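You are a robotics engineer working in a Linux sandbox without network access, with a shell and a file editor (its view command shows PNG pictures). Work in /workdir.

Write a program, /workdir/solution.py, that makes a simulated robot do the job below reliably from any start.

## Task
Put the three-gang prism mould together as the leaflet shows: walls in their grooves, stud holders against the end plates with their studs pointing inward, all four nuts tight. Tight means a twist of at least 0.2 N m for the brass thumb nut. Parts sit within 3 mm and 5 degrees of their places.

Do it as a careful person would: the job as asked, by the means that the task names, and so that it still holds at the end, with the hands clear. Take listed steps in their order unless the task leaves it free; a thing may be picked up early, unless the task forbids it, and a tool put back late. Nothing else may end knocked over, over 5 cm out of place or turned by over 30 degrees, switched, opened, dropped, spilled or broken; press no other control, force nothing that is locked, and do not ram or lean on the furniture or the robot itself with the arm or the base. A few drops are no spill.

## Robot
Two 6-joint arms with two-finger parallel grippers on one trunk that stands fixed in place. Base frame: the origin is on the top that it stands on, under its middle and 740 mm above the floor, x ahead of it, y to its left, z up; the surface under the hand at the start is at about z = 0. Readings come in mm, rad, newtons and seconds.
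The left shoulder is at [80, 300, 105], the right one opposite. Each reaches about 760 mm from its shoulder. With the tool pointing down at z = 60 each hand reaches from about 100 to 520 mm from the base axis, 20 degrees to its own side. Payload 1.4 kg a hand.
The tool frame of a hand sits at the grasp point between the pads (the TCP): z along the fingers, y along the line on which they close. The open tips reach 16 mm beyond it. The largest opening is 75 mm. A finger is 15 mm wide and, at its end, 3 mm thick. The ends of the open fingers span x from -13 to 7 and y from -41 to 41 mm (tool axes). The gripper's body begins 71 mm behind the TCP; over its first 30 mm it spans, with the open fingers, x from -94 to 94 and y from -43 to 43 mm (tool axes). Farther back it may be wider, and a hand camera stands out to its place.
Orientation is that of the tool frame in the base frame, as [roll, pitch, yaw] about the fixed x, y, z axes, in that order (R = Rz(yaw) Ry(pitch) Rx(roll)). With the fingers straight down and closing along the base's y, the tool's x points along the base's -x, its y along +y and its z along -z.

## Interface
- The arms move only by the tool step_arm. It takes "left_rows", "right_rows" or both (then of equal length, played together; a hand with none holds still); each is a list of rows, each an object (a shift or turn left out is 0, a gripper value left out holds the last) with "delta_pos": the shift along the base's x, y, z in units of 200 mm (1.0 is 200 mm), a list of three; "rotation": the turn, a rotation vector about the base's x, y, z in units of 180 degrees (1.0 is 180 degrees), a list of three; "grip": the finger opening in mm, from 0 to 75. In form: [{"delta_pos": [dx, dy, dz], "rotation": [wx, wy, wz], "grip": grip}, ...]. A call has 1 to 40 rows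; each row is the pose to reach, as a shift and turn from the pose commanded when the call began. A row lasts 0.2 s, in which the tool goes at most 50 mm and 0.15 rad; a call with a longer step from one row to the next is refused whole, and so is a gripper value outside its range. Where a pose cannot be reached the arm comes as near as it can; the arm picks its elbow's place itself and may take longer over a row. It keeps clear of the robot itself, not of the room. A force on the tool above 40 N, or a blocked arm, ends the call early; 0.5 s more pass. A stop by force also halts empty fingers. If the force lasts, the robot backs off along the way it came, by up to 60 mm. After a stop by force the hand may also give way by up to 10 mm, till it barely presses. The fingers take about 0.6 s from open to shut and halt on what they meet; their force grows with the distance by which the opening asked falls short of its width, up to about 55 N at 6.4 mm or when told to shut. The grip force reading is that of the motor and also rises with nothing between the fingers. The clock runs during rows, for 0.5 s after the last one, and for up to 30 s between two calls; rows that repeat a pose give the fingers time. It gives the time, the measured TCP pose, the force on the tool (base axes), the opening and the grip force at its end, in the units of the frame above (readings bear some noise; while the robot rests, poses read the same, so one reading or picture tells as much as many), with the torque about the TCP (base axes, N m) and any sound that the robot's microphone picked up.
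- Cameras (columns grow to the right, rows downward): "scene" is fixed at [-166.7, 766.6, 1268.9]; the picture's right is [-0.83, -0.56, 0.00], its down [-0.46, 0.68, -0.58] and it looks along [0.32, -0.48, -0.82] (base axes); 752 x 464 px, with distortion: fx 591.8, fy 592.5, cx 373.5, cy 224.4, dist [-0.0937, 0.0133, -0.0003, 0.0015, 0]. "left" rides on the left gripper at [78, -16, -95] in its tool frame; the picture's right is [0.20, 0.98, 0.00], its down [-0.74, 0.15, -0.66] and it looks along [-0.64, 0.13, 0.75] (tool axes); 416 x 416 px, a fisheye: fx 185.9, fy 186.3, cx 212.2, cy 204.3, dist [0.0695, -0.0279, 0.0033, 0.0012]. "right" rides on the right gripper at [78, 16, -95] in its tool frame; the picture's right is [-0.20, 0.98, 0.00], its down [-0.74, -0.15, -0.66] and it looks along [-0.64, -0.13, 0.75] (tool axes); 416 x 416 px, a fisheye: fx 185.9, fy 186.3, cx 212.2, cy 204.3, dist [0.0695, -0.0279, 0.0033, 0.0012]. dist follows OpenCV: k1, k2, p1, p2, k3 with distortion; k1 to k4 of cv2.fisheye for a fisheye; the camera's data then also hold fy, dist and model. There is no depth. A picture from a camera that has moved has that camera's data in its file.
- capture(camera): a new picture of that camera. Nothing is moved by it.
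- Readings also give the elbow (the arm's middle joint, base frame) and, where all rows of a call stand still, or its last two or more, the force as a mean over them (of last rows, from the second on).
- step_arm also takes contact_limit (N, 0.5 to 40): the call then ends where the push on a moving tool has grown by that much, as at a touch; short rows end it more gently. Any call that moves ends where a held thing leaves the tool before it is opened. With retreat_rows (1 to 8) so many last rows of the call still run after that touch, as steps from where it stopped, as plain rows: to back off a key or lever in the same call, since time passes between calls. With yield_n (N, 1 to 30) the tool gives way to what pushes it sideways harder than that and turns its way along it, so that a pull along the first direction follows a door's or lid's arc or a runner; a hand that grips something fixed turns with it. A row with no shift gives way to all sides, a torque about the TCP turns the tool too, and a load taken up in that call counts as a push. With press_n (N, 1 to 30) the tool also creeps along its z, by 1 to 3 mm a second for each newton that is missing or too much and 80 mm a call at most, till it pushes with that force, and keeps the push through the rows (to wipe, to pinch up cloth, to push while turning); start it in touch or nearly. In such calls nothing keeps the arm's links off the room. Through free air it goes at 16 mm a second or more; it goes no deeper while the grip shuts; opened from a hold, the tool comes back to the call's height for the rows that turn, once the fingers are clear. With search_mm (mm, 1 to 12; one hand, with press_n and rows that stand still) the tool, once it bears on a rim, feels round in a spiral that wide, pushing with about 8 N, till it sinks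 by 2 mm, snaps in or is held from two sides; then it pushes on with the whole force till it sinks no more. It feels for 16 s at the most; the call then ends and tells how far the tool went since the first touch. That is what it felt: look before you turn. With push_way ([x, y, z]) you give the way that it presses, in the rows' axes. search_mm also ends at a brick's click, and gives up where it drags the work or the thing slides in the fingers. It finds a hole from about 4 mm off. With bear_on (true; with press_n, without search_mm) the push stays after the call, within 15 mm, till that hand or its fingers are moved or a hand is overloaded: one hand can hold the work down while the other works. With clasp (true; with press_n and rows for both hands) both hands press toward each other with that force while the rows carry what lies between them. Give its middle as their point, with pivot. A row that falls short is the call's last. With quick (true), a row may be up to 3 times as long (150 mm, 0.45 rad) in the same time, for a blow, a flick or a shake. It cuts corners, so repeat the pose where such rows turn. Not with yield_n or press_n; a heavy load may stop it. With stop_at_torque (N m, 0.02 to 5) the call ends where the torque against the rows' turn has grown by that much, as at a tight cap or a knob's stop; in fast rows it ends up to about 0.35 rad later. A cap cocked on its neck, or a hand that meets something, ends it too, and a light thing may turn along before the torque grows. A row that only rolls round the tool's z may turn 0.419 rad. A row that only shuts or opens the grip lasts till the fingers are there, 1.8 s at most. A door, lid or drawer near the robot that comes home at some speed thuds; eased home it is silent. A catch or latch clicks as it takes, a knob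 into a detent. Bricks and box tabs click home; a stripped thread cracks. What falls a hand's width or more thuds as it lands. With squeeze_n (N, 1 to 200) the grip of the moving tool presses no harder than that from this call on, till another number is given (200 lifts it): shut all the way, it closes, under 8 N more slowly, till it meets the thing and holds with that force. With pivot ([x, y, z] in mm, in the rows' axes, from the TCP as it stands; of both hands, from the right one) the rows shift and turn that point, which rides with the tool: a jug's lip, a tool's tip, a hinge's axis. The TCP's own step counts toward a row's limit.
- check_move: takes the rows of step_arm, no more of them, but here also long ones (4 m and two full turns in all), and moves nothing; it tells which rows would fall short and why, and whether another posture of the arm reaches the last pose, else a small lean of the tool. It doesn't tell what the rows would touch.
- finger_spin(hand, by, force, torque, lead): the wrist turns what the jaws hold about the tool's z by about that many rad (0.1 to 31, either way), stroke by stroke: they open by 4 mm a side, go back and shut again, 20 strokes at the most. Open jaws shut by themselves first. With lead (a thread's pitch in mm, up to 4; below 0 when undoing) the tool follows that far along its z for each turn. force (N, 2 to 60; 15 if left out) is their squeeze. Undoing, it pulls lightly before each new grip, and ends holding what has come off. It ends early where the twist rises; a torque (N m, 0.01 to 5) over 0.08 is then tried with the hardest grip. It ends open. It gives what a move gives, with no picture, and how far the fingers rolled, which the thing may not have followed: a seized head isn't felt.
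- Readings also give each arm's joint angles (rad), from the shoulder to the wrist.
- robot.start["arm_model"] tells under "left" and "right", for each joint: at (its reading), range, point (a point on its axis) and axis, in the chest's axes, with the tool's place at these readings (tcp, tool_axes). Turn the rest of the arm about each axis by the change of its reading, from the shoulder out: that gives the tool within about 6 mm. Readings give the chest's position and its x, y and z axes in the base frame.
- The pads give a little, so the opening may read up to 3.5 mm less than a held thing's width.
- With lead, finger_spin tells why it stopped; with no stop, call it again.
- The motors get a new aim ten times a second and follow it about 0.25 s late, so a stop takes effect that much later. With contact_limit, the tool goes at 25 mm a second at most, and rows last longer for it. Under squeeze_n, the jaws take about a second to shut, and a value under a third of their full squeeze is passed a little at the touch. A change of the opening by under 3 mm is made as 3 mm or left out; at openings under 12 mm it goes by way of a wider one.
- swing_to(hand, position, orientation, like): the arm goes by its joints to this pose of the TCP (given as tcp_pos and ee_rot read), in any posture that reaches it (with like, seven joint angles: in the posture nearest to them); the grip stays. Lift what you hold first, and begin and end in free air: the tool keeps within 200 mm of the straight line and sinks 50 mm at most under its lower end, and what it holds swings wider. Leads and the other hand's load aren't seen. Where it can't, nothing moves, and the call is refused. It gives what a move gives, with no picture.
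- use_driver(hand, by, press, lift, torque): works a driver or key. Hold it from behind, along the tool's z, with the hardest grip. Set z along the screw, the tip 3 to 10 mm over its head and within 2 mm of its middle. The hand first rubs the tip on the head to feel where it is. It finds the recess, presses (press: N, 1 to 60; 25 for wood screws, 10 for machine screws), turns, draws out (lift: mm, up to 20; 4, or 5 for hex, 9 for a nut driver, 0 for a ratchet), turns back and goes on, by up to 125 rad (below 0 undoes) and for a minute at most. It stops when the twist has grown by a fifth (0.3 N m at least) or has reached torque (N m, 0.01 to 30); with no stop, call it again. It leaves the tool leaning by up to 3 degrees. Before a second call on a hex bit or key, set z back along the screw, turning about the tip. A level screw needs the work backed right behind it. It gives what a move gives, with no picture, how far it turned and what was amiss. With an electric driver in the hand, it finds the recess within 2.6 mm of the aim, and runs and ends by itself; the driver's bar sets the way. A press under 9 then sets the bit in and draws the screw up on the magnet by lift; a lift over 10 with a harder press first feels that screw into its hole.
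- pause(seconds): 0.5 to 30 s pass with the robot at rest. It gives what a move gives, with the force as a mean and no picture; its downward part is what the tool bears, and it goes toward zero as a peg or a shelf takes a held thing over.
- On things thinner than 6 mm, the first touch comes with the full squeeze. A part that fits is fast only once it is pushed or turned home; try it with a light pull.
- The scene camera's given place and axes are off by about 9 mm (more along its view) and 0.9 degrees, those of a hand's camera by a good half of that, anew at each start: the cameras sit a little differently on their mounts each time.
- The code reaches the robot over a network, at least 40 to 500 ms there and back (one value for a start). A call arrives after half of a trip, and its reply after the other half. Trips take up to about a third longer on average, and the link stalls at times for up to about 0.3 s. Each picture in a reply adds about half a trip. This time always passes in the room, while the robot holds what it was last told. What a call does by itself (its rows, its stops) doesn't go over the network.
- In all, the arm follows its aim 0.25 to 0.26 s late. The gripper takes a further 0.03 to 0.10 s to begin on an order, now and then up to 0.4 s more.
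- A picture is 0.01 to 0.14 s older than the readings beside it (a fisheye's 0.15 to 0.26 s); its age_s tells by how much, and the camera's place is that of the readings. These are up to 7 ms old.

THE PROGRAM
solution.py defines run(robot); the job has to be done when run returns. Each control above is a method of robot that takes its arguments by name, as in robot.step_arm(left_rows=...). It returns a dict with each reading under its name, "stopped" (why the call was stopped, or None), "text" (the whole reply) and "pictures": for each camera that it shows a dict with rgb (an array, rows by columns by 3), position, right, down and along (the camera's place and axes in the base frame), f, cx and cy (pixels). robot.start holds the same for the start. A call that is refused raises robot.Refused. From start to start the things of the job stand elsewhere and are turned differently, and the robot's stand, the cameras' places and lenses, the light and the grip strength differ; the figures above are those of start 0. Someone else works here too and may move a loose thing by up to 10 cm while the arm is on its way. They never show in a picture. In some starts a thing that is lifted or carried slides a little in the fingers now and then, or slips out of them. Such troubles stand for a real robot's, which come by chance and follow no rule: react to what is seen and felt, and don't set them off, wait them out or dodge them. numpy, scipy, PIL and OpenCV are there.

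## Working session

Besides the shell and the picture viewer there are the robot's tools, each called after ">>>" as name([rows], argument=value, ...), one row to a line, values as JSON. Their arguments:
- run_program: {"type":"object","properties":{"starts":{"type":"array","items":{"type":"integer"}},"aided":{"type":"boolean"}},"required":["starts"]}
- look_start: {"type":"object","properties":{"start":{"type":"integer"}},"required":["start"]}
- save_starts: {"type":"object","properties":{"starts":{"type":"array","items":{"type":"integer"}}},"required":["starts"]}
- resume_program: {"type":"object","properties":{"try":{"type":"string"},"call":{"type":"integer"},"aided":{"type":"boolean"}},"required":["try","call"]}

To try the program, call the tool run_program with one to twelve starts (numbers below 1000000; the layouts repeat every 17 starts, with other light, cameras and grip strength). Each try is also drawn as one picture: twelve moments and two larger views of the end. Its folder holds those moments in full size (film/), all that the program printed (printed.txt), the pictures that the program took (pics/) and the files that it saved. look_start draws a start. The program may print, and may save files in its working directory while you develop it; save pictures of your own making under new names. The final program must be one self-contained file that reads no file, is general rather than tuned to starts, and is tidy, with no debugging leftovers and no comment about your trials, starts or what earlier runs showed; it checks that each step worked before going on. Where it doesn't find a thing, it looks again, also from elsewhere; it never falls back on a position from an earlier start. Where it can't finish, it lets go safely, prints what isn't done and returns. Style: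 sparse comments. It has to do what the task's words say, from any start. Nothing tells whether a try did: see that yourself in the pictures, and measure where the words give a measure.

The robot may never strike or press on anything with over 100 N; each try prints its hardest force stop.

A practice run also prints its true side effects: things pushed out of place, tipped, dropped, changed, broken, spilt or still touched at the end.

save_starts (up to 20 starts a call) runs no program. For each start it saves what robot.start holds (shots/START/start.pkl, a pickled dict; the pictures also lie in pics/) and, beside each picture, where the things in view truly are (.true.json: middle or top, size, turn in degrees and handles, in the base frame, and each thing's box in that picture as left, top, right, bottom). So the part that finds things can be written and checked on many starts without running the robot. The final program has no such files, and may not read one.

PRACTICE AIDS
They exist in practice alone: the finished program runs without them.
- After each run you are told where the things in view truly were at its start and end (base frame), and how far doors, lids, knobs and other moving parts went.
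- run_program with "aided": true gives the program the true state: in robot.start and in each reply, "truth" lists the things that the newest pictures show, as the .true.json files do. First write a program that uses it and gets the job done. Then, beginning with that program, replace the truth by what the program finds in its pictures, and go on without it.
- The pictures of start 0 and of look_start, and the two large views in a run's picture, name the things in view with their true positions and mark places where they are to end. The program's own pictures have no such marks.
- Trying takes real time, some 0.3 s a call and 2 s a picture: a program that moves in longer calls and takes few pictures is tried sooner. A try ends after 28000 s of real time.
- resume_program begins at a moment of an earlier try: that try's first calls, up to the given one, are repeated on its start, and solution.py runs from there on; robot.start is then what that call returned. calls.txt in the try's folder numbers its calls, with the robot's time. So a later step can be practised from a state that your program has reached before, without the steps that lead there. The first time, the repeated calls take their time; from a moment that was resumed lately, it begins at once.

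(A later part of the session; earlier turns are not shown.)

```bash
cd /workdir; cat src/g_handle.py
```

```text
# ---------------------------------------------------------------- taking hold and letting go

def height_over(kind, pose, tool):
    """How far the tool must rise for its fingertips to be well over the part."""
    tips = apply(tool, [(x, 0, z) for x, _, z in FINGER_OUTLINE])[:, 2].min()
    return apply(pose, corners_of(kind))[:, 2].max() - tips + 11


def gripped(kind, held):
    """The pose near this one in which the part lies square between the pads."""
    middle, R = apply(held, middle_of(kind)), held[:3, :3]
    face = R[:, np.argmax(np.abs(R[1]))]
    face = unit(Y - R[:, 2] * R[1, 2]) if kind == "nut" else face * np.sign(face[1])
    return frame(middle * (1, 0, 1), rot(np.cross(face, Y)) @ R) @ frame(-middle_of(kind))


class Handler(Survey):
    def reach(self, arm, T, speed=80.0, tries=3, within=0.8):
        """Brings the tool straight to a nearby pose, making up for friction."""
        goal = arm.posture(T)
        lever = np.linalg.norm(arm.chain.jacobian(goal)[:3], axis=0) + 90
        for _ in range(tries):
            miss = goal - arm.q
            way, drag = np.sign(miss), arm.drag(goal)
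            off = np.abs(miss) * lever > within / 2
            if np.abs(miss * lever).max() < within:
                break
            if np.abs(miss * lever).max() > 12:
                path = arm.solve(np.array([blend(arm.pose(), T, t) for t in (0.25, 0.5, 0.75, 1)]))[0]
                arm.glide(arm.aim_for(path) + 0.9 * drag * way * off, speed, rest=1)
            else:
                lag = (arm.aim - arm.aim_for(arm.q)) * way
                arm.play([arm.aim + off * (miss + way * np.where(lag > 0.6 * drag, 0, 0.9 * drag - lag))] * 2)
        log("  reach", gap(arm.pose(), T) / (1, 1, 1, DEG, DEG, DEG))  # dbg

    def lift(self, arm, rise, speed=80.0):
        self.reach(arm, arm.pose(self.raised(arm, arm.q, arm.pose()[2, 3] + rise)), speed, tries=1)

    def sunk(self, part):
        """Whether a loose part lies between the walls of the mould, which hide it from a hand that is over it."""
        middle = apply(inv(self.base.pose) @ part.pose, middle_of(part.kind))
        loose = part.kind in ("holder", "nut") and part.seat is None and all(part is not arm.part for arm in self.arms)
        return loose and bool((np.abs(middle) < (STUD_X, GROOVES[-1], PLATE + HEIGHT)).all())

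    def sight(self, arm, part, view, last, spread):
        """A resting part's pose as this arm sees it."""
        if self.sunk(part):
            on_plate = inv(self.base.pose) @ part.pose
            return self.sight_mould(arm, view, last @ inv(on_plate)) @ on_plate
        for widen in (1, 3):
            fit = Fit([view], [(part.shape, last)], widen * spread, apply(last, middle_of(part.kind)), self.scenery(part), seek=4)
            show("sight " + part.kind, view, fit)  # dbg
            log("sight", part.kind, fit.nudge[:3], fit.nudge[3:] / DEG, fit.support, fit.seen)  # dbg
            if fit.support > 0.6 and fit.seen > 15:
                return fit.moved(last)
        self.lose(part)
        raise Trouble("the %s is not where it was" % KINDS[part.kind].name)

    def take_hold(self, arm, part, grasp, width, spare=8):
        """Closes the fingers on a part and gives its pose in the tool's frame, unless a close look at it calls for another plan."""
        planned, least, sunk = part.pose, width + spare, self.sunk(part)
        over = Z * (height_over(part.kind, planned, planned @ grasp) + 20 * sunk)
        room = lambda: room_for(hand_balls(arm.name, least), (part.pose @ grasp)[None], self.obstacles(part), False)[0]
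        arm.grip(min(least + 2 * np.clip(room() - 3, 0, 8), 75))
        self.travel(arm, arm.hover(shifted(planned @ grasp, over), 12))
        view = self.look(arm)
        if not sunk and not self.review(view, apply(planned, middle_of(part.kind)), part):
            return None
        if room() < 0.5 or arm.solve(part.pose @ grasp)[1] < 0.02:
            return None
        if arm.opening > least + 3 + 2 * max(room() - 3, 0):
            arm.grip(least + 2 * max(room() - 3, 0))
        lean = np.r_[0, 0, 0, part.pose[:3, 0] * 3 * DEG * (part.kind == "holder")]
        seen = self.sight(arm, part, view, part.pose, joined(prior((3, 3, 3.5), (0.6, 0.6, 2)), lean[:, None]))
        self.reach(arm, shifted(seen @ grasp, over), tries=1)
        seen = self.sight(arm, part, self.look(arm), seen, prior(2, (0.4, 0.4, 1)))
        for _ in range(2):
            self.reach(arm, seen @ grasp, within=1.5)
            seen = self.sight(arm, part, self.look(arm), seen, prior(1.8, (0.4, 0.4, 0.8)))
            log("before closing", gap(arm.pose(), seen @ grasp)[:3])  # dbg
            short = np.linalg.norm(gap(arm.pose(), seen @ grasp)[:3])
            if short < 3:
                break
        if short > 12:
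            arm.keep_out.append((np.array([[(-12, -40, -12), (12, 40, 12)]], float), seen @ grasp))
            raise Trouble("the %s hand does not get to the %s" % (arm.name, KINDS[part.kind].name))
        held = inv(arm.pose()) @ seen
        arm.grip(0)
        log("closed", arm.width, arm.reply[arm.name + "_grasp_force"])  # dbg
        if not -3 < arm.width - width < 1.5 + (spare - 8) / 4:
            arm.grip(max(arm.width, width) + 8)
            self.lose(part)
            raise Trouble("the fingers missed the %s" % KINDS[part.kind].name)
        part.handled = True
        return held

    def pick(self, arm, part, grasp, width):
        held = self.take_hold(arm, part, grasp, width)
        if held is not None:
            rise = 48 if self.sunk(part) else 25
            arm.take(part, gripped(part.kind, held))
            self.lift(arm, rise, 50)
            self.sight_held(arm, self.look(arm))

    def tow(self, arm, part, tool, spare, grasp, goal):
        """Grips a part from this pose of the tool, which may swing it round, and drags it over the table to the goal."""
        width = KINDS[part.kind].widths[0]
        if self.take_hold(arm, part, inv(part.pose) @ tool, width, spare) is not None:
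            start, end = arm.pose(), shifted(goal @ grasp, 3 * Z)
            part.pose = goal
            arm.follow([blend(start, end, t) for t in np.linspace(0, 1, 20)], 50)
            self.reach(arm, goal @ grasp, tries=2)
            log("TOWED", gap(arm.pose(), goal @ grasp) / (1, 1, 1, DEG, DEG, DEG), arm.force, arm.width)  # dbg
            arm.grip(width + 14)
            self.lift(arm, height_over(part.kind, goal, arm.pose()) + 5)

    def sight_held(self, arm, view):
        """Finds how the part lies in the fingers, in which it may have slid."""
        part, tool = arm.part, arm.pose()
        if arm.width < 3:
            raise Trouble("the %s has left the fingers" % KINDS[part.kind].name)
        R, start = np.kron(np.eye(2), tool[:3, :3]), tool @ arm.taken
        others = [(p.shape, p.pose) for p in self.mould() if p is not self.base]
        fit = Fit([view], [(part.shape, start)], R @ prior((2, 1, 2), (0.6, 1, 0.6)), tool[:3, 3], others)
        if fit.support < 0.75:
            wide = Fit([view], [(part.shape, start)], R @ prior((6, 1, 6), (0.6, 7, 0.6)), tool[:3, 3], others, seek=6)
            log("held wide", (R.T @ wide.nudge) / (1, 1, 1, DEG, DEG, DEG), wide.support, wide.merit, fit.merit)  # dbg
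            if wide.merit > fit.merit + 0.1 and wide.support > 0.6:
                fit = wide
                arm.take(part, inv(tool) @ wide.moved(start))
        log("held", (R.T @ fit.nudge) / (1, 1, 1, DEG, DEG, DEG), fit.support, fit.seen, "at", arm.held[:3, 3])  # dbg
        show("held " + part.kind, view, fit)  # dbg
        if fit.support > 0.45:
            arm.held = inv(tool) @ fit.moved(start)
        part.pose = tool @ arm.held
        return fit.support > 0.45

    def sight_mould(self, arm, view, last=None, slack=1.0, without=None, proof=0.8):
        """The base plate's pose as this arm sees it; the mould is noted anew if it has been moved."""
        tool, start = arm.pose(), self.base.pose if last is None else last
        mould = [p for p in self.mould() if p is not without]
        others = self.scenery(*mould)

        def fitted(base, spread, seek):
            fit = Fit([view], [(p.shape, base @ inv(self.base.pose) @ p.pose) for p in mould], spread, tool[:3, 3], others, seek=seek)
            log("mould", fit.nudge[:3], fit.nudge[3:] / DEG, fit.support, fit.seen)  # dbg
            show("mould", view, fit)  # dbg
            return fit.support * (fit.seen > 30), fit.moved(base)

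        moved = lambda T: np.linalg.norm(gap(self.base.pose, T)[:2]) > 11 or abs(gap(self.base.pose, T)[5]) > 3.5 * DEG
        loose = lambda base: joined(2 * ARM_SLACK, about(prior((8, 8, 0), (0, 0, 3)), base[:3, 3], tool[:3, 3]))
        support, seen = fitted(start, slack * ARM_SLACK, 3)
        if support < 0.6:
            support, seen = max((support, seen), fitted(start, loose(start), 8), key=lambda entry: entry[0])
        if support < 0.5 or support < proof + 0.2 and moved(seen):
            near = view.open - blot(view, view.open.copy(), start[None, :3, 3], 110)
            for _, T in Hunt(view, "base", lambda _: 0, self.rng).run(view.open if not near.any() else near, count=5000)[:4]:
                T = T @ frame(turn=Z * np.pi * (T[:3, 0] @ start[:3, 0] < 0))
                support, seen = max((support, seen), fitted(T, loose(T), 5), key=lambda entry: entry[0])
        if support < (proof if moved(seen) else 0.5):
            raise Trouble("the mould is not to be made out")
        if moved(seen):
            log("MOULD MOVED", gap(self.base.pose, seen))  # dbg
            self.base.pose = flat_pose(seen[0, 3], seen[1, 3], 0, yaw_of(seen))
            for part in self.mould()[1:]:
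                part.pose = self.base.pose @ part.seat
        return seen

    def offset(self, arm, seat, base=None, slack=1.0):
        """The base plate as the arm sees it, and how far the held part is from a seat on it."""
        view = self.look(arm)
        if not self.sight_held(arm, view) and base is None:
            raise Trouble("the %s is not to be made out in the fingers" % KINDS[arm.part.kind].name)
        if base is None:
            arm.take(arm.part, arm.held)
        base = self.sight_mould(arm, view, base, slack)
        d = gap(seat, inv(base) @ arm.pose() @ arm.held)
        log("OFFSET", d[:3], d[3:] / DEG, arm.force)  # dbg
        return base, d

    def come_over(self, arm, seat, start):
        """Carries the held part to a pose over its seat, and gives the base plate as the arm sees it there."""
        for _ in range(3):
            self.travel(arm, arm.hover(shifted(self.base.pose @ start @ inv(arm.held), -6 * Z), 6), 150)
            base, d = self.offset(arm, start)
            if np.linalg.norm(d[:2]) < 12 and np.abs(d[3:]).max() < 4 * DEG:
                break
        tool = seat[None] @ inv(arm.held)
        if arm.solve(base @ tool)[1][0] < 0 or room_for(hand_balls(arm.name, arm.width), self.base.pose @ tool, self.obstacles(arm.part))[0] < -1.5:
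            raise Blocked("the %s cannot be set in as it is held" % KINDS[arm.part.kind].name)
        return base

    def line_up(self, arm, seat, height):
        """Brings the held part just over the mouth of its seat, each time from the same side of every joint's friction."""
        base = self.come_over(arm, seat, shifted(seat, Z * (height + 18)))
        J = arm.chain.jacobian(arm.q)
        side = np.array([1, np.sign(J[2, 1]), np.sign(J[2, 2]), -np.sign(J[2, 2]) * np.sign(J[3:, 2] @ J[3:, 3]),
                         -np.sign(J[:2, 0] @ J[:2, 4]), -np.sign(J[5, 0] * J[5, 5])])
        lag = -side * arm.drag(arm.q)
        for attempt in range(5):
            goal = arm.posture(base @ shifted(seat, Z * (height + (3.5 if attempt else 10))) @ inv(arm.held))
            stroke = side * (2 * arm.drag(goal) + 0.013)
            arm.play([arm.aim_for(goal) + lag + stroke * t for t in (1, 1, 0.6, 0.3, 0.1, 0, 0)])
            base, d = self.offset(arm, seat, base, 0.5)
            if d[2] > height + 1.5 or not attempt:
                lag = np.clip(arm.aim - arm.aim_for(arm.q), -0.08, 0.08)
            if np.linalg.norm(d[:2]) + 80 * abs(d[5]) * (arm.part.kind != "nut") < 1.2 and d[2] < height + 7 and np.abs(d[3:5]).max() < 0.012:
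                break
        return base, d

    def dip(self, arm, seat):
        """Dips the held holder edgewise into its bay and turns it square, which centres it between the walls."""
        stage = lambda angle, z: seat @ frame((0, 9 * abs(angle), z), Z * angle)
        angles = np.array([55, -55, 45, -45, 35, -35]) * DEG
        tools = np.array([self.base.pose @ stage(angle, 30) for angle in angles]) @ inv(arm.held)
        costs = hold_costs(arm, tools, self.obstacles(arm.part), 30, arm.width) - 5 * np.abs(angles)
        if costs.min() == np.inf:
            raise Blocked("there is no room to turn a stud holder over its bay")
        angle = angles[np.argmin(costs)]
        base = self.come_over(arm, seat, stage(angle, HEIGHT + 18))
        for _ in range(3):
            self.reach(arm, base @ stage(angle, HEIGHT + 5) @ inv(arm.held), tries=2)
            base, d = self.offset(arm, stage(angle, HEIGHT + 5), base, 0.5)
            if np.linalg.norm(d[:2]) < 2.5:
                break
        self.reach(arm, base @ stage(angle, HEIGHT - 11) @ inv(arm.held), 40, tries=2)
        arm.follow([base @ stage(a, HEIGHT - 11) @ inv(arm.held) for a in np.linspace(angle, 0, 8)], 100)
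        log("DIP", angle / DEG, gap(seat, inv(base) @ arm.pose() @ arm.held) / (1, 1, 1, DEG, DEG, DEG), arm.force)  # dbg
        return base, np.r_[0, 0, HEIGHT - 11, 0, 0, 0]

    def wiggle(self, arm, radius=4.5, turns=3, grow=1.0):
        """Presses the held part lightly on what is under it while it goes round in a ring that grows or shrinks, and yaws to and fro."""
        t = np.r_[np.zeros(3), np.linspace(0, 1, 11 * turns), 1]
        size = np.where(t % 1 > 0, 0.75 + grow * (t - 0.5) / 2, 0)
        phase = 2 * np.pi * turns * t
        d = size[:, None] * np.c_[radius * np.cos(phase), radius * np.sin(phase), np.zeros((len(t), 3)), 0.016 * np.sin(1.4 * phase)]
        arm.press([arm.chain.inverse(nudged(arm.chain.forward(arm.aim), row))[0] for row in d], 1.5)

    def insert(self, arm, seat):
        """Lowers the held part all the way into a seat; gives the base plate as the arm sees it, and the part's offset."""
        K, holder = KINDS[arm.part.kind], arm.part.kind == "holder"
        for attempt in range(4):
            base, d = self.dip(arm, seat) if holder else self.line_up(arm, seat, K.depth)
            for push in range(4):
                self.wiggle(arm, grow=-1.5 if holder else 1)
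                before, (base, d) = min(d[2], K.depth), self.offset(arm, seat, base)
                log("RESULT", arm.part.kind, attempt, push, d[:3], d[3:] / DEG)  # dbg
                stalled, lean = d[2] > before - 2, np.abs(d[3:5]).max() / (2 if holder else 1)
                astray = np.linalg.norm(d[:2]) > (12 if holder else 4.5)
                if d[2] < (5.5 if stalled else 2.5) and lean < 2.5 * DEG and not astray:
                    return base, d
                if stalled or astray or lean > 3.5 * DEG:
                    break
                self.reach(arm, base @ shifted(seat, Z * (d[2] + 2)) @ inv(arm.held), tries=1)
            self.lift(arm, K.depth + 18 - d[2], 50)
        raise Trouble("the %s does not go in" % K.name)

    def let_go(self, arm, pose, seat=None, spare=10, clear=5):
        part, rise = arm.part, height_over(arm.part.kind, arm.pose() @ arm.held, arm.pose())
        part.pose, part.seat = pose, seat
        arm.take(None, None)
        arm.grip(arm.width + spare)
        if rise > 2 * HEIGHT:
            self.reach(arm, arm.pose() @ frame(-35 * Z), 50, tries=1)
        self.lift(arm, rise + clear)

    def set_down(self, arm, pose):
        """Stands the held part at a place, unless a look shows that this is not free."""
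        part = arm.part
        self.travel(arm, arm.hover(shifted(pose, 15 * Z) @ inv(arm.held), 7), 150)
        view = self.look(arm)
        self.sight_held(arm, view)
        if not self.review(view, pose[:3, 3]) or room_for(part_balls(part.kind, 0), shifted(pose, Z)[None], self.obstacles(part), False)[0] < 0.5:
            raise Blocked("the place for the %s is not free" % KINDS[part.kind].name)
        self.reach(arm, shifted(pose, 6 * Z) @ inv(arm.held), tries=2)
        arm.press([arm.aim] * 9, 3)
        T = arm.pose() @ arm.held
        log("set down", gap(pose, T) / (1, 1, 1, DEG, DEG, DEG))  # dbg
        self.let_go(arm, nudged(pose, gap(pose, T) * (1, 1, 0, 0, 0, 1)))

    # ------------------------------------------------------------ choosing arms and grasps

    def hold_table(self, part, pose, lift, spare, strain=5):
        """The twins of a pose of the part, and for each arm, twin and grasp what it costs to hold the part so."""
        K, poses = KINDS[part.kind], twins(part.kind, pose)
        return poses, np.array([hold_costs(arm, poses[:, None] @ K.grasps, self.obstacles(part), lift, K.widths + spare, strain) for arm in self.arms])

    def holds(self, part, pose, lift, spare):
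        """For each arm and grasp, the least cost of holding the part at this pose, varied after setbacks, and the twin that goes with it."""
        poses, costs = self.hold_table(part, pose, lift, spare)
        whim = self.setbacks * (self.rng.random() + self.rng.random((2, 1)) + self.rng.random(costs[:, 0].shape))
        return costs.min(1) + KINDS[part.kind].costs / 2 + whim, poses[costs.argmin(1)]

    def strokes(self, nut, pose):
        """For each arm and grasp, the longest clockwise turn of a nut at this pose, and the twin at which it starts."""
        for strain in (2.5, 0):
            poses, costs = self.hold_table(nut, pose, 20, 20, strain)
            free, spans = (costs < 1.2) & KINDS["nut"].seating, np.zeros(costs.shape)
            run = free
            for step in range(1, 19):
                run = run & np.roll(free, step, 1)
                spans += run * 10 * DEG
            if spans.max() > 1.3:
                break
        return spans.max(1), poses[(spans - 0.01 * np.minimum(costs, 9)).argmax(1)]

    def seat_holds(self, part, seat):
        K = KINDS[part.kind]
        if part.kind == "nut":
            spans, poses = self.strokes(part, self.base.pose @ seat)
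            return np.where(spans > 1, 3 / np.maximum(spans, 1), np.inf) + K.costs, poses
        costs, poses = self.holds(part, self.base.pose @ seat, K.depth + 14, 5)
        return np.where(K.seating, costs + 2 * K.costs, np.inf), poses

    def spots(self, part, rest):
        """Poses in which a part can be put down on the table or on the bare base plate."""
        poses = [flat_pose(x, y, 0, yaw * DEG) for x in range(110, 520, 30) for y in range(-480, 481, 30) for yaw in range(0, 360, 20)]
        if part.kind == "end":
            poses += [self.base.pose @ flat_pose(x, 0, PLATE, yaw * DEG) for x in (-30, 0, 30) for yaw in (70, 90, 110, 250, 270, 290)]
        poses, feet = np.array(poses), apply(rest, part_balls(part.kind, 0)[:, :3])
        feet = np.c_[feet, np.zeros(len(feet))][feet[:, 2] < 1][::3]
        poses = poses[self.on_bench(apply(poses, feet[:, :3]), 50).all(1)]
        room = np.concatenate([room_for(feet, chunk, self.obstacles(part, self.base), False) for chunk in np.array_split(poses, 20)])
        off_plate = room_for(feet, poses, [(self.base.shape.boxes, self.base.pose)], False)
        return poses[(room > 20) & ((off_plate > 20) | (poses[:, 2, 3] > 0))] @ rest

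    def best_spot(self, part, rest, *legs):
        """Where to put a part down so that it costs least to hold it in one way, as (cost, arm, grasp, opening), of each leg."""
        def costs(poses, obstacles):
            return [np.array([cost + hold_costs(arm, poses @ grasp, obstacles, 45, opening) for cost, arm, grasp, opening in leg]) for leg in legs]

        spots = self.spots(part, rest)
        reach = sum(c.min(0) for c in costs(spots, None))
        order = np.argsort(reach)[:np.isfinite(reach).sum()]
        for chosen in (order[:400:5], order[1::len(order) // 300 + 1]) if len(order) > 1 else ():
            tables = costs(spots[chosen], self.obstacles(part))
            total = sum(c.min(0) for c in tables) + self.setbacks * self.rng.random(len(chosen))
            best = np.argmin(total)
            if np.isfinite(total[best]):
                return total[best], spots[chosen[best]], np.argmin(tables[0][:, best])
        return np.inf, None, 0

    def relay(self, part, here, starts, rest, onward):
        """The best move of a part to a place from which it can be taken on in one of the onward ways."""
        K, here = KINDS[part.kind], np.where(off_table(part.kind, rest), here, np.inf)
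        ways = [(a, g) for a in (0, 1) for g in np.argsort(here[a])[:6] if np.isfinite(here[a, g])]
        if not ways or not onward:
            return (np.inf,)
        cost, spot, first = self.best_spot(part, rest, [(here[a, g], self.arms[a], K.grasps[g], K.widths[g] + 8) for a, g in ways], onward)
        return cost + 4, part, starts[ways[first]], *ways[first], spot, False

    def plan(self, kind, seat):
        """The next move towards filling a seat: the part, the arm, the grasp's number, where it goes, and whether that is the seat."""
        K, parts = KINDS[kind], [p for p in self.parts if p.kind == kind and p.seat is None]
        if not parts:
            return None
        there, goals = self.seat_holds(max(parts, key=self.sunk), seat)
        heres = [(part, *self.holds(part, part.pose, 45, 8)) for part in parts]
        heres = sorted([(part, here - 20 * self.sunk(part), starts) for part, here, starts in heres], key=lambda entry: entry[1].min())
        options = []
        for part, here, starts in heres:
            a, g = np.unravel_index(np.argmin(here + there), here.shape)
            options.append((here[a, g] + there[a, g], part, starts[a, g], a, g, goals[a, g], True))
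        onward = [(there[a, g], self.arms[a], K.grasps[g], K.widths[g] + 8) for a in (0, 1) for g in np.argsort(there[a])[:6] if there[a, g] < np.inf]
        for part, here, starts in heres[:3]:
            if min(option[0] for option in options) > here.min() + there.min() + 4:
                options.append(self.relay(part, here, starts, np.eye(4), onward))
        for rest in LYING.get(kind, ()) if min(option[0] for option in options) == np.inf else ():
            righting = np.flatnonzero(off_table(kind, np.eye(4)) & off_table(kind, rest))
            onward = [(K.costs[g] / 4, arm, inv(rest) @ twin @ K.grasps[g], K.widths[g] + 8)
                      for arm, twin, g in product(self.arms, twins(kind, rest), righting[np.argsort(K.costs[righting])[:6]])]
            options += [self.relay(part, here, starts, rest, onward) for part, here, starts in heres[:2] if abs(part.pose[2] - rest[2]).max() > 0.3]
        best = min(options, key=lambda option: option[0])
        if best[0] == np.inf:
            return None
        cost, part, part.pose, a, g, goal, final = best
        log("PLAN", kind, cost, self.arms[a].name, part.pose[:3, 3], K.grasps[g][:3, 2], goal[:3, 3], final, np.array([o[0] for o in options]))  # dbg
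        return part, self.arms[a], g, goal, final

    def tow_goal(self, arm, part, start, grasp):
        """The best pose, with its cost, for picking a part up to which it can be dragged straight once the fingers have swung it to the start."""
        K, tool, obstacles = KINDS[part.kind], start @ grasp, self.obstacles(part)
        body, hand = part_balls(part.kind, 0), hand_balls(arm.name, K.widths[0])
        body = body[body[:, 2] == 0] + (0, 0, 5, 0)
        swing = room_for(body, np.array([blend(part.pose, start, t) for t in np.linspace(0, 1, 8)]), obstacles, False)
        rooms = lambda tools: np.array([room_for(body, tools @ inv(grasp), obstacles, False), room_for(hand, tools, obstacles, False)])
        first = rooms(tool[None])
        if swing.min() < min(swing[0] - 1, 6) or first[1, 0] < 5:
            return np.inf, None
        moves = np.c_[self.rng.uniform(-260, 260, (2500, 2)), np.zeros((2500, 3)), self.rng.normal(0, 0.5, 2500)]
        lengths = np.linalg.norm(moves[:, :2], axis=1)
        risks = lengths / 150 + np.abs(moves[:, 5]) + hold_costs(arm, np.array([nudged(tool, move) for move in moves]), None, 35, 0, 0)
        for t in np.linspace(1, 0.05, 20):
            alive, last = np.flatnonzero(risks < np.inf), t == 1
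            if not len(alive):
                return np.inf, None
            tools = np.array([nudged(tool, t * move) for move in moves[alive]])
            room = rooms(tools)
            free = (room > np.minimum(first - 1 + t * lengths[alive] / 12, [[14], [20]])).all(0)
            free &= self.on_bench(apply(tools @ inv(grasp), body[:, :3]), 20 * last).all(1)
            risks[alive] += np.where(free, 3 / np.maximum(room, 1).min(0), np.inf)
            risks[alive[free]] += hold_costs(arm, tools[free], obstacles, 35 * last, K.widths[0] + 8 + 6 * last, 0)
        goals, risks = np.array([nudged(tool, move) for move in moves])[risks < np.inf] @ inv(grasp), risks[risks < np.inf]
        plain = inv(start) @ twins(part.kind, start)[:, None] @ K.grasps[::3]
        costs = np.min([hold_costs(other, goals[:, None, None] @ plain, None, 45, 0) + K.costs[::3] / 2 for other in self.arms], (0, 2, 3))
        options = [(self.holds(part, goals[i], 45, 8)[0].min() + risks[i], goals[i]) for i in np.argsort(costs + risks)[:8]]
        log("tow goals", len(goals), np.isfinite(costs).sum(), first.T, np.sort(risks)[:3])  # dbg
        return min(options, key=lambda option: option[0], default=(np.inf, None))

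    def plan_tow(self, kind):
        """A way to drag one of the parts that cannot be picked up where they lie."""
        options = []
        for part in [p for p in self.parts if p.kind == kind and kind in TOWS and p.seat is None and p.pose[2, 3] < 1 and p.pose[2, 2] > 0.99]:
            for arm, skew in product(self.arms, range(-30, 31, 10)):
                (holds, costs), spare = TOWS[kind], 9 + abs(skew)
                starts = np.array([turned(part.pose, tool[:3, 3], Z * skew * DEG) for tool in part.pose @ holds])
                costs = costs / 8 + abs(skew) / 8 + hold_costs(arm, starts @ holds, self.obstacles(), 35, KINDS[kind].widths[0] + spare)
                costs += self.setbacks * self.rng.random(len(costs))
                options += [(costs[g], arm, part, starts[g], holds[g], spare) for g in np.argsort(costs)[:3] if costs[g] < np.inf]
        plans = []
        for cost, arm, part, start, grasp, spare in sorted(options, key=lambda option: option[0])[:14]:
            onward, goal = self.tow_goal(arm, part, start, grasp) if len(plans) < 4 else (np.inf, None)
            if onward < np.inf:
                log("PLAN TOW", kind, cost, onward, arm.name, part.pose[:3, 3], grasp[:3, 3], grasp[:3, 2], spare, goal[:2, 3], yaw_of(goal) / DEG, yaw_of(part.pose) / DEG)  # dbg
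                plans.append((cost + onward, (arm, part, start @ grasp, spare, grasp, goal)))
        return min(plans, key=lambda plan: plan[0])[1] if plans else None
```

```bash
cd /workdir; cat src/h_job.py
```

```text
# ---------------------------------------------------------------- the job

# Torques at the hand (N m); both leave a margin over the nuts' 0.2 N m for the friction of the joints.
TIGHT, FIRM = 0.45, 0.35
# A holder as it is first let go in its bay, in the frame of its seat.
LOOSE_HOLDER = frame((0, 13.5, 0))


class Stuck(Exception):
    """The job cannot go on."""


class Job(Handler):
    def place(self, arm, goal, grasp):
        """Puts the held part into its seat, given in the base plate's frame."""
        part = arm.part
        if part.kind == "nut":
            self.start_thread(arm, goal)
            return
        base, d = self.insert(arm, goal)
        if part.kind == "holder":
            self.draw_home(arm, part, grasp, self.stand(arm, goal, base, d))
        else:
            self.let_go(arm, self.base.pose @ goal, goal)
            self.inspect(arm, part, base)

    def inspect(self, arm, part, base):
        """Checks by a look that a part that has been let go lies in its seat."""
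        view = self.look(arm)
        base = self.sight_mould(arm, view, base, without=part)
        T, others = base @ part.seat, [(p.shape, base @ inv(self.base.pose) @ p.pose) for p in self.mould() if p is not part]
        fit = Fit([view], [(part.shape, T)], prior(1, 0.5), apply(T, middle_of(part.kind)), others)
        show("inspect", view, fit)  # dbg
        log("INSPECT", part.kind, fit.nudge[:3], fit.nudge[3:] / DEG, fit.support, fit.seen)  # dbg
        if fit.seen > 20 and fit.support < 0.55 or np.linalg.norm(fit.nudge[:3]) > 5:
            self.lose(part)
            raise Trouble("the %s does not lie in its seat" % KINDS[part.kind].name)

    def audit(self):
        """Looks down on the mould: whether it has been moved, how things lie that fell into it, and which holders have left their places."""
        holders = [part for part in self.mould() if part.kind == "holder" and part.fast]
        marks = [(x, y, 40) for x in (-92, -50, 50, 92) for y in (-72, -30, 30, 72)]
        for attempt in range(5):
            arms = sorted(self.arms, key=lambda arm: np.linalg.norm(self.base.pose[:3, 3] - arm.chain.point[0]) + 100 * arm.parked)
            arm = next((arm for arm in arms if arm.part), arms[attempt % 2])
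            view = self.overlook(arm, apply(self.base.pose, marks), (230, 330) if attempt % 3 else (160, 220))
            if not view:
                continue
            try:
                seen = self.sight_mould(arm, view, proof=0.6)
            except Trouble:
                continue
            view.pose = self.base.pose @ inv(seen) @ view.pose
            for part in [part for part in self.parts if self.sunk(part)]:
                self.review(view, apply(part.pose, middle_of(part.kind)), part)
            for holder in holders[:]:
                astray = self.astray(view, holder)
                if astray is not None:
                    holder.fast = not astray
                    holders.remove(holder)
            if not holders or arm.part or attempt > 2:
                return
        raise Trouble("the mould is not to be made out from above")

    # ------------------------------------------------------------ stud holders

    def astray(self, view, holder):
        """Whether a view from over the mould shows a holder fallen over or off its end plate; None if it does not tell."""
        T, others = self.base.pose @ holder.seat, self.scenery(holder)
        back = apply(T @ ON_STUD, [(x, y, z) for x in (-12, -6, 0, 6, 12) for y, z in ((2, 39.5), (-2, 39.5), (-4.5, 36), (-4.5, 32))])
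        beyond = back + 60 * unit(back - view.pose[:3, 3])
        back = back[~hidden(beyond, view, [(BARE_HOLDER, T @ frame((0, 3, 0)))]) & view.shows(view.pixels(back), view.open)]
        fallen = share(view, "brass", back, others, None) if len(back) > 5 else None
        if fallen is None:
            return None
        fit = Fit([view], [(holder.shape, T)], np.kron(np.eye(2), T[:3, :3]) @ prior((0.5, 3, 0.3), (0, 0, 1)), T[:3, 3], others, seek=4)
        show("holder", view, fit)  # dbg
        log("AUDIT", holder.seat[:2, 3], fallen, len(back), fit.nudge[:3] @ T[:3, :3], fit.support, fit.seen)  # dbg
        return fallen > 0.4 or fit.support > 0.6 and fit.nudge[:3] @ T[:3, 1] > 2.2

    def stand(self, arm, goal, base, d):
        """Lets go of a holder in its bay, far enough from the end plate for the finger between them to touch neither."""
        for _ in range(2):
            if abs(d[0]) < 2.5:
                break
            self.reach(arm, base @ shifted(goal, Z * (d[2] + 1)) @ inv(arm.held), tries=2)
            base, d = self.offset(arm, goal, base, 0.5)
        log("STAND", d[:3], d[3:] / DEG, d[:3] @ goal[:3, 1])  # dbg
        self.let_go(arm, self.base.pose @ goal, goal @ inv(LOOSE_HOLDER), 10 + np.clip(d[:3] @ goal[:3, 1], -3, 2), 20)
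        return base

    def backing(self, holder):
        """The width of a holder with its end plate, or of the clamp bar that lies over both."""
        return 30 if self.occupant("bar", seats("bar")[int(holder.seat[0, 3] < 0)]) else 22

    def pinch(self, arm, holder, aims, openings):
        """Grips a holder with its end plate, slowly, as a jolt would topple its neighbours, and notes whether they met."""
        width = self.backing(holder)
        arm.play(aims, width + np.array(openings), squeeze_n=200)
        arm.grip(width + np.array([6, 3, 0, -3, -6]))
        log("PINCH", arm.width, arm.force)  # dbg
        show("pinched", self.look(arm))  # dbg
        if -2 < arm.width - width < 0.8:
            holder.pose, holder.fast = self.base.pose @ holder.seat, True
        arm.grip(max(arm.width, width) + 14)
        self.lift(arm, 42)

    def draw_home(self, arm, holder, grasp, base):
        """Draws a holder that stands in its bay against the end plate."""
        tool = holder.seat @ frame((0, 3 - self.backing(holder) / 2, -2.5)) @ grasp
        self.reach(arm, shifted(base @ tool, 42 * Z), tries=1)
        arm.grip(68)
        base = self.sight_mould(arm, self.look(arm), base)
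        self.reach(arm, base @ tool, within=1.5)
        self.pinch(arm, holder, [arm.aim] * 6, (30, 24, 18, 15, 12, 9))

    def set_up(self, holder):
        """Raises a holder that may have fallen over, with a finger that follows the arc of its upper edge, and draws it home."""
        width, (sweeps, costs) = self.backing(holder), bay_grasps(19)
        start, middle = [holder.seat @ frame((0, y, 0)) @ sweeps for y in (37 - width, 3 - width / 2)]
        costs = costs + [hold_costs(arm, self.base.pose @ [start, middle], self.obstacles(holder), 52, 75).sum(0) for arm in self.arms]
        a, g = np.unravel_index(np.argmin(costs + self.setbacks * self.rng.random(costs.shape)), costs.shape)
        log("SET UP", holder.seat[:2, 3], costs.min(1))  # dbg
        if costs[a, g] == np.inf or self.setbacks > 3:
            self.lose(holder)
            raise Trouble("a stud holder cannot be set against its end plate")
        arm, start, middle = self.arms[a], start[g], middle[g]
        arm.grip(75)
        self.travel(arm, arm.hover(shifted(self.base.pose @ start, 54 * Z), 6))
        base = self.sight_mould(arm, self.look(arm), without=holder)
        self.reach(arm, shifted(base @ start, 36 * Z), tries=2)
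        base = self.sight_mould(arm, self.look(arm), base, without=holder)
        self.reach(arm, base @ start, 50)
        self.reach(arm, shifted(base @ middle, 2 * Z), 25, tries=2)
        openings = np.arange(72 - width, 8, -3)
        path = np.array([arm.posture(shifted(base @ middle, Z * rise)) for rise in np.sqrt(39 ** 2 - (openings / 2) ** 2) - 28])
        self.pinch(arm, holder, arm.aim_for(path) + 0.9 * arm.drag(path) * np.sign(path[-1] - path[0]), openings)
        if not holder.fast:
            raise Trouble("a stud holder does not sit against its end plate")

    # ------------------------------------------------------------ nuts

    def arc(self, arm, nut, tool, axis, span):
        """Commands that screw the tool clockwise about an upright axis, as far as there is room, and the lead that friction asks for."""
        turns = np.linspace(0, span, int(span / 0.36) + 2)
        tools = np.array([shifted(turned(tool, axis, -Z * turn), -Z * turn / (2 * np.pi)) for turn in turns])
        path, room = arm.solve(tools)
        free = (room > 0.06) & (room_for(hand_balls(arm.name, 26), tools, self.obstacles(nut, *self.mould())) > 0)
        path = path[:max(2, np.argmin(np.r_[free[1:], False]) + 1)]
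        return path, 0.8 * FRICTION * np.sign(np.gradient(path, axis=0))

    def start_thread(self, arm, seat):
        """Sets the held nut on its stud and turns it until a light pull shows that the thread has caught."""
        nut, depth = arm.part, KINDS["nut"].depth
        for attempt in range(4):
            base, d = self.line_up(arm, seat, depth)
            self.wiggle(arm, 2.5, 2)
            base, d = self.offset(arm, seat, base)
            log("RESULT nut", attempt, d[:3], d[3:] / DEG)  # dbg
            if np.linalg.norm(d[:2]) < 3 and d[2] < depth + 1 + attempt and np.abs(d[3:5]).max() < 5 * DEG:
                path, lead = self.arc(arm, nut, shifted(arm.pose(), -1.3 * Z), apply(arm.pose() @ arm.held, middle_of("nut")), 3.1)
                arm.play(np.vstack([path + lead, path[-1]]), quick=True)
                low, rest = arm.pose()[2, 3], arm.aim
                up = arm.solve(shifted(arm.pose(), 6 * Z))[0]
                arm.play([up + FRICTION * np.sign(up - arm.q)] * 2)
                log("PULL", arm.pose()[2, 3] - low, arm.force, len(path))  # dbg
                if arm.pose()[2, 3] - low < 3:
                    arm.play([rest] * 2)
                    self.let_go(arm, self.base.pose @ seat, seat, 16)
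                    return
            self.lift(arm, 18, 50)
        raise Trouble("a thumb nut does not catch its thread")

    def nut_height(self, arm, nut, base):
        """The base plate as the arm sees it, and how far a nut on its stud is over the clamp bar."""
        view = self.look(arm)
        base = self.sight_mould(arm, view, base, without=nut)
        T = shifted(base @ nut.seat, 3 * Z)
        fit = Fit([view], [(nut.shape, T)], prior((0.3, 0.3, 3), 0), T[:3, 3], seek=4)
        show("nut", view, fit)  # dbg
        log("nut height", fit.nudge[:3] + (0, 0, 3), fit.support, fit.seen)  # dbg
        if fit.support < 0.45:
            self.lose(nut)
            raise Trouble("a thumb nut is not on its stud")
        return base, fit.nudge[2] + 3

    def twist(self, arm, axis):
        """The torque (N m) that the hand meets about an upright axis."""
        return arm.reply[arm.name + "_torque"][2] + np.cross(arm.pose()[:3, 3] - axis, arm.force)[2] / 1000

    def snug(self, arm, axis):
        """Turns a nut in small steps with a hard grip; True if it takes the wanted torque."""
        arm.grip(0)
        tool, aim, angle, twists = arm.pose(), arm.aim - arm.q, 0.0, [0.0]
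        while angle < 0.5 and twists[-1] < TIGHT:
            angle += 0.04 + 0.06 * ramp(twists[-1], 0.35, 0.1)
            arm.play([arm.solve(turned(tool, axis, -Z * angle))[0] + aim] * 2)
            twists.append(self.twist(arm, axis))
        log("SNUG", angle, np.array(twists), gap(tool, arm.pose())[5], arm.force, arm.width, arm.reply[arm.name + "_grasp_force"])  # dbg
        return max(twists) > FIRM and sorted(twists)[-2] > 0.7 * FIRM

    def tighten(self, nut, down=False):
        """Runs a nut down stroke by stroke, unless it is down, and makes it tight."""
        K = KINDS["nut"]
        spans, starts = self.strokes(nut, nut.pose)
        a, g = np.unravel_index(np.argmax(spans - K.costs + self.setbacks * self.rng.random(spans.shape) * (spans > 1)), spans.shape)
        arm, span, tool = self.arms[a], spans[a, g], inv(self.base.pose) @ starts[a, g] @ K.grasps[g]
        log("TIGHTEN", arm.name, span, K.grasps[g][:3, 2])  # dbg
        if span < 0.5:
            raise Trouble("a thumb nut is out of reach")
        arm.grip(44, 20)
        self.travel(arm, arm.hover(shifted(self.base.pose @ tool, 28 * Z), 8))
        base, height = self.nut_height(arm, nut, None)
        for stroke in range(int(60 / span) + 4):
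            if stroke % 5 == 0 or down:
                self.reach(arm, shifted(base @ tool, Z * max(height, 0)), tries=2)
                base, height = self.nut_height(arm, nut, base)
            axis, start = (base @ nut.seat)[:3, 3], shifted(base @ tool, Z * max(height, 0))
            if down and height < 2.5:
                self.reach(arm, start, tries=2)
                nut.fast = self.snug(arm, axis)
                arm.grip(44, 20)
                if nut.fast:
                    self.lift(arm, 36)
                    return
                self.reach(arm, start, 200, tries=1)
            path, lead = self.arc(arm, nut, start, axis, span)
            arm.play(arm.aim, 0)
            if not 22 < arm.width < 27:
                raise Trouble("the fingers missed a thumb nut")
            down = not arm.play(np.vstack([(path + lead)[1:], (path + lead)[-1]]), quick=True, stop_at_torque=0.15)
            log("STROKE", stroke, down, height, self.twist(arm, axis), arm.force, arm.width, len(path))  # dbg
            done = np.argmin(np.abs(path - arm.q).sum(1))
            arm.play(np.vstack([arm.aim, arm.aim, (path - lead)[done::-1]]), 44, quick=True)
            height -= span / (2 * np.pi) * done / (len(path) - 1)
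        raise Trouble("a thumb nut does not get tight")

    # ------------------------------------------------------------ the order of work, and what is done about troubles

    def occupant(self, kind, seat):
        return next((p for p in self.parts if p.kind == kind and p.seat is not None and
                     np.linalg.norm(apply(p.seat, middle_of(kind)) - apply(seat, middle_of(kind))) < 5), None)

    def filled(self, kind, seat):
        part = self.occupant(kind, seat)
        return part is not None and (part.fast or kind not in ("holder", "nut"))

    def carry(self, part, arm, g, goal, final):
        K = KINDS[part.kind]
        goal = inv(self.base.pose) @ goal if final else goal
        self.pick(arm, part, K.grasps[g], K.widths[g])
        if arm.part and final:
            self.place(arm, goal, K.grasps[g])
        elif arm.part:
            self.set_down(arm, goal)

    def advance(self, kind, seat, down=False):
        """Makes one move towards filling a seat."""
        part = self.occupant(kind, seat)
        if part:
            return self.tighten(part, down) if kind == "nut" else self.set_up(part)
        seat = seat @ LOOSE_HOLDER if kind == "holder" else seat
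        for attempt in range(3):
            if attempt:
                self.parts, self.ghosts = [p for p in self.parts if p.kind not in KINDS or p.seat is not None], []
                self.survey([])
            if any(self.sunk(p) for p in self.parts if p.kind == kind):
                self.audit()
            move = self.plan(kind, seat)
            tow = not move and self.plan_tow(kind)
            if move or tow:
                break
        else:
            raise Stuck("there is no %s in sight that can be brought to its place" % KINDS[kind].name)
        if tow:
            self.tow(*tow)
        else:
            self.carry(*move)
        if self.hints:
            self.search()

    def rise(self, arm):
        """Lifts a hand out of wherever it is, and leaves behind a part that is held fast there."""
        if arm.part and arm.width < 3:
            arm.part.pose = arm.pose() @ arm.held
            self.lose(arm.part)
            arm.take(None, None)
        if not arm.part and arm.opening < arm.width - 3:
            arm.grip(arm.width + 10)
        if arm.part:
            part, start = arm.part, arm.pose()
            T = inv(self.base.pose) @ start @ arm.held
            seat = min(seats(part.kind), key=lambda seat: np.linalg.norm((seat - T)[:3, 3]))
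            if part.kind == "nut" and np.linalg.norm((seat - T)[:2, 3]) < 8 and T[2, 3] < STUD_TOP + 3:
                self.let_go(arm, self.base.pose @ seat, seat, 16)
            else:
                self.lift(arm, 15, 30)
                if arm.pose()[2, 3] < start[2, 3] + 4:
                    self.reach(arm, start, tries=1)
                    self.let_go(arm, start @ arm.held)
                    self.lose(part)
        low = apply(arm.pose(), self.balls(arm)[:, :3])[:, 2].min()
        self.lift(arm, max((85 if self.floor(arm.pose()[None, :2, 3])[0] >= PLATE else 55) - low, 5), 50)

    def put_away(self, arm):
        """Stands down what a hand holds."""
        rests, grasp = np.array([np.eye(4), *LYING.get(arm.part.kind, ())]), inv(arm.held)
        unders = np.maximum(2 - room_for(hand_balls(arm.name, arm.width + 10), rests @ grasp, []), 0)
        rest, under = rests[np.argmin(unders)], unders.min()
        spot = self.best_spot(arm.part, rest, [(0, arm, shifted(grasp, under * rest[2, :3]), arm.width + 10)])[1]
        if spot is None:
            raise Trouble("there is no place to put the %s down" % KINDS[arm.part.kind].name)
        self.set_down(arm, spot)

    def clear_hands(self):
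        """Gets both hands clear and empty, with a look at the mould if one of them was near it."""
        for arm in [arm for arm in self.arms if not arm.parked]:
            near = np.linalg.norm((arm.pose() - self.base.pose)[:2, 3]) < 200
            self.rise(arm)
            if near and self.upset:
                self.upset = False
                self.audit()
            if arm.part:
                self.put_away(arm)

    def persist(self, step, done, tries):
        """Repeats a step until it is done, getting clear after each trouble."""
        trouble, self.setbacks = Trouble("a step does not come to an end"), 0
        for _ in range(tries):
            if done():
                return
            try:
                if self.upset and self.top:
                    self.clear_hands()
                    if self.hints:
                        self.search()
                self.upset = False
                step()
            except Trouble as caught:
                trouble, self.upset, self.setbacks = caught, True, self.setbacks + 1
                log("TROUBLE", caught)  # dbg
            checkpoint(self) if self.top else 0  # dbg
        if not done():
            raise Stuck(trouble)

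    def prepare(self):
        self.fold_up()
        self.get_bearings()
        self.survey(self.views[:])

    def fill(self, kind):
        for seat in seats(kind):
            self.persist(lambda: self.advance(kind, seat), lambda: self.filled(kind, seat), 12)

    def check_holders(self):
        """Looks the holders over and sets them right, until all are seen in their places."""
        for _ in range(4):
            looks = []
            self.persist(lambda: looks.append(self.audit()), lambda: looks, 3)
            if all(self.filled("holder", seat) for seat in seats("holder")):
                return
            self.fill("holder")

    def assemble(self):
        for kind in KINDS:
            self.fill(kind)
            if kind in ("holder", "bar"):
                self.check_holders()
        # Drawing down one end of a bar may ease the nut at its other end.
        for seat in seats("nut")[::2]:
            self.occupant("nut", seat).fast = False
            self.persist(lambda: self.advance("nut", seat, True), lambda: self.filled("nut", seat), 6)
        self.check_holders()

    def withdraw(self):
        """Leaves both hands empty and clear of the work."""
        for _ in range(3):
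            try:
                if self.top:
                    self.clear_hands()
                for arm in sorted(self.arms, key=lambda arm: arm.parked):
                    self.park(arm)
                return
            except Trouble:
                continue
        for arm in self.arms:
            if arm.part:
                for _ in range(2):
                    arm.press([arm.aim] * 30, 3)
                self.let_go(arm, arm.pose() @ arm.held)

    def work(self):
        try:
            self.persist(self.prepare, lambda: self.top and not self.unseen, 3)
            self.assemble()
        except Stuck as reason:
            print("The mould is not finished: %s." % reason)
            for kind in KINDS:
                count = sum(not self.filled(kind, seat) for seat in seats(kind))
                if count:
                    print("Not in place%s: %d x %s" % (" and tight" * (kind == "nut"), count, KINDS[kind].name))
        else:
            print("The mould is put together and its four nuts are tight.")
        try:
            self.withdraw()
        except Trouble as trouble:
            print("The hands are not clear: %s." % trouble)


def run(robot):
    Job(robot).work()
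```

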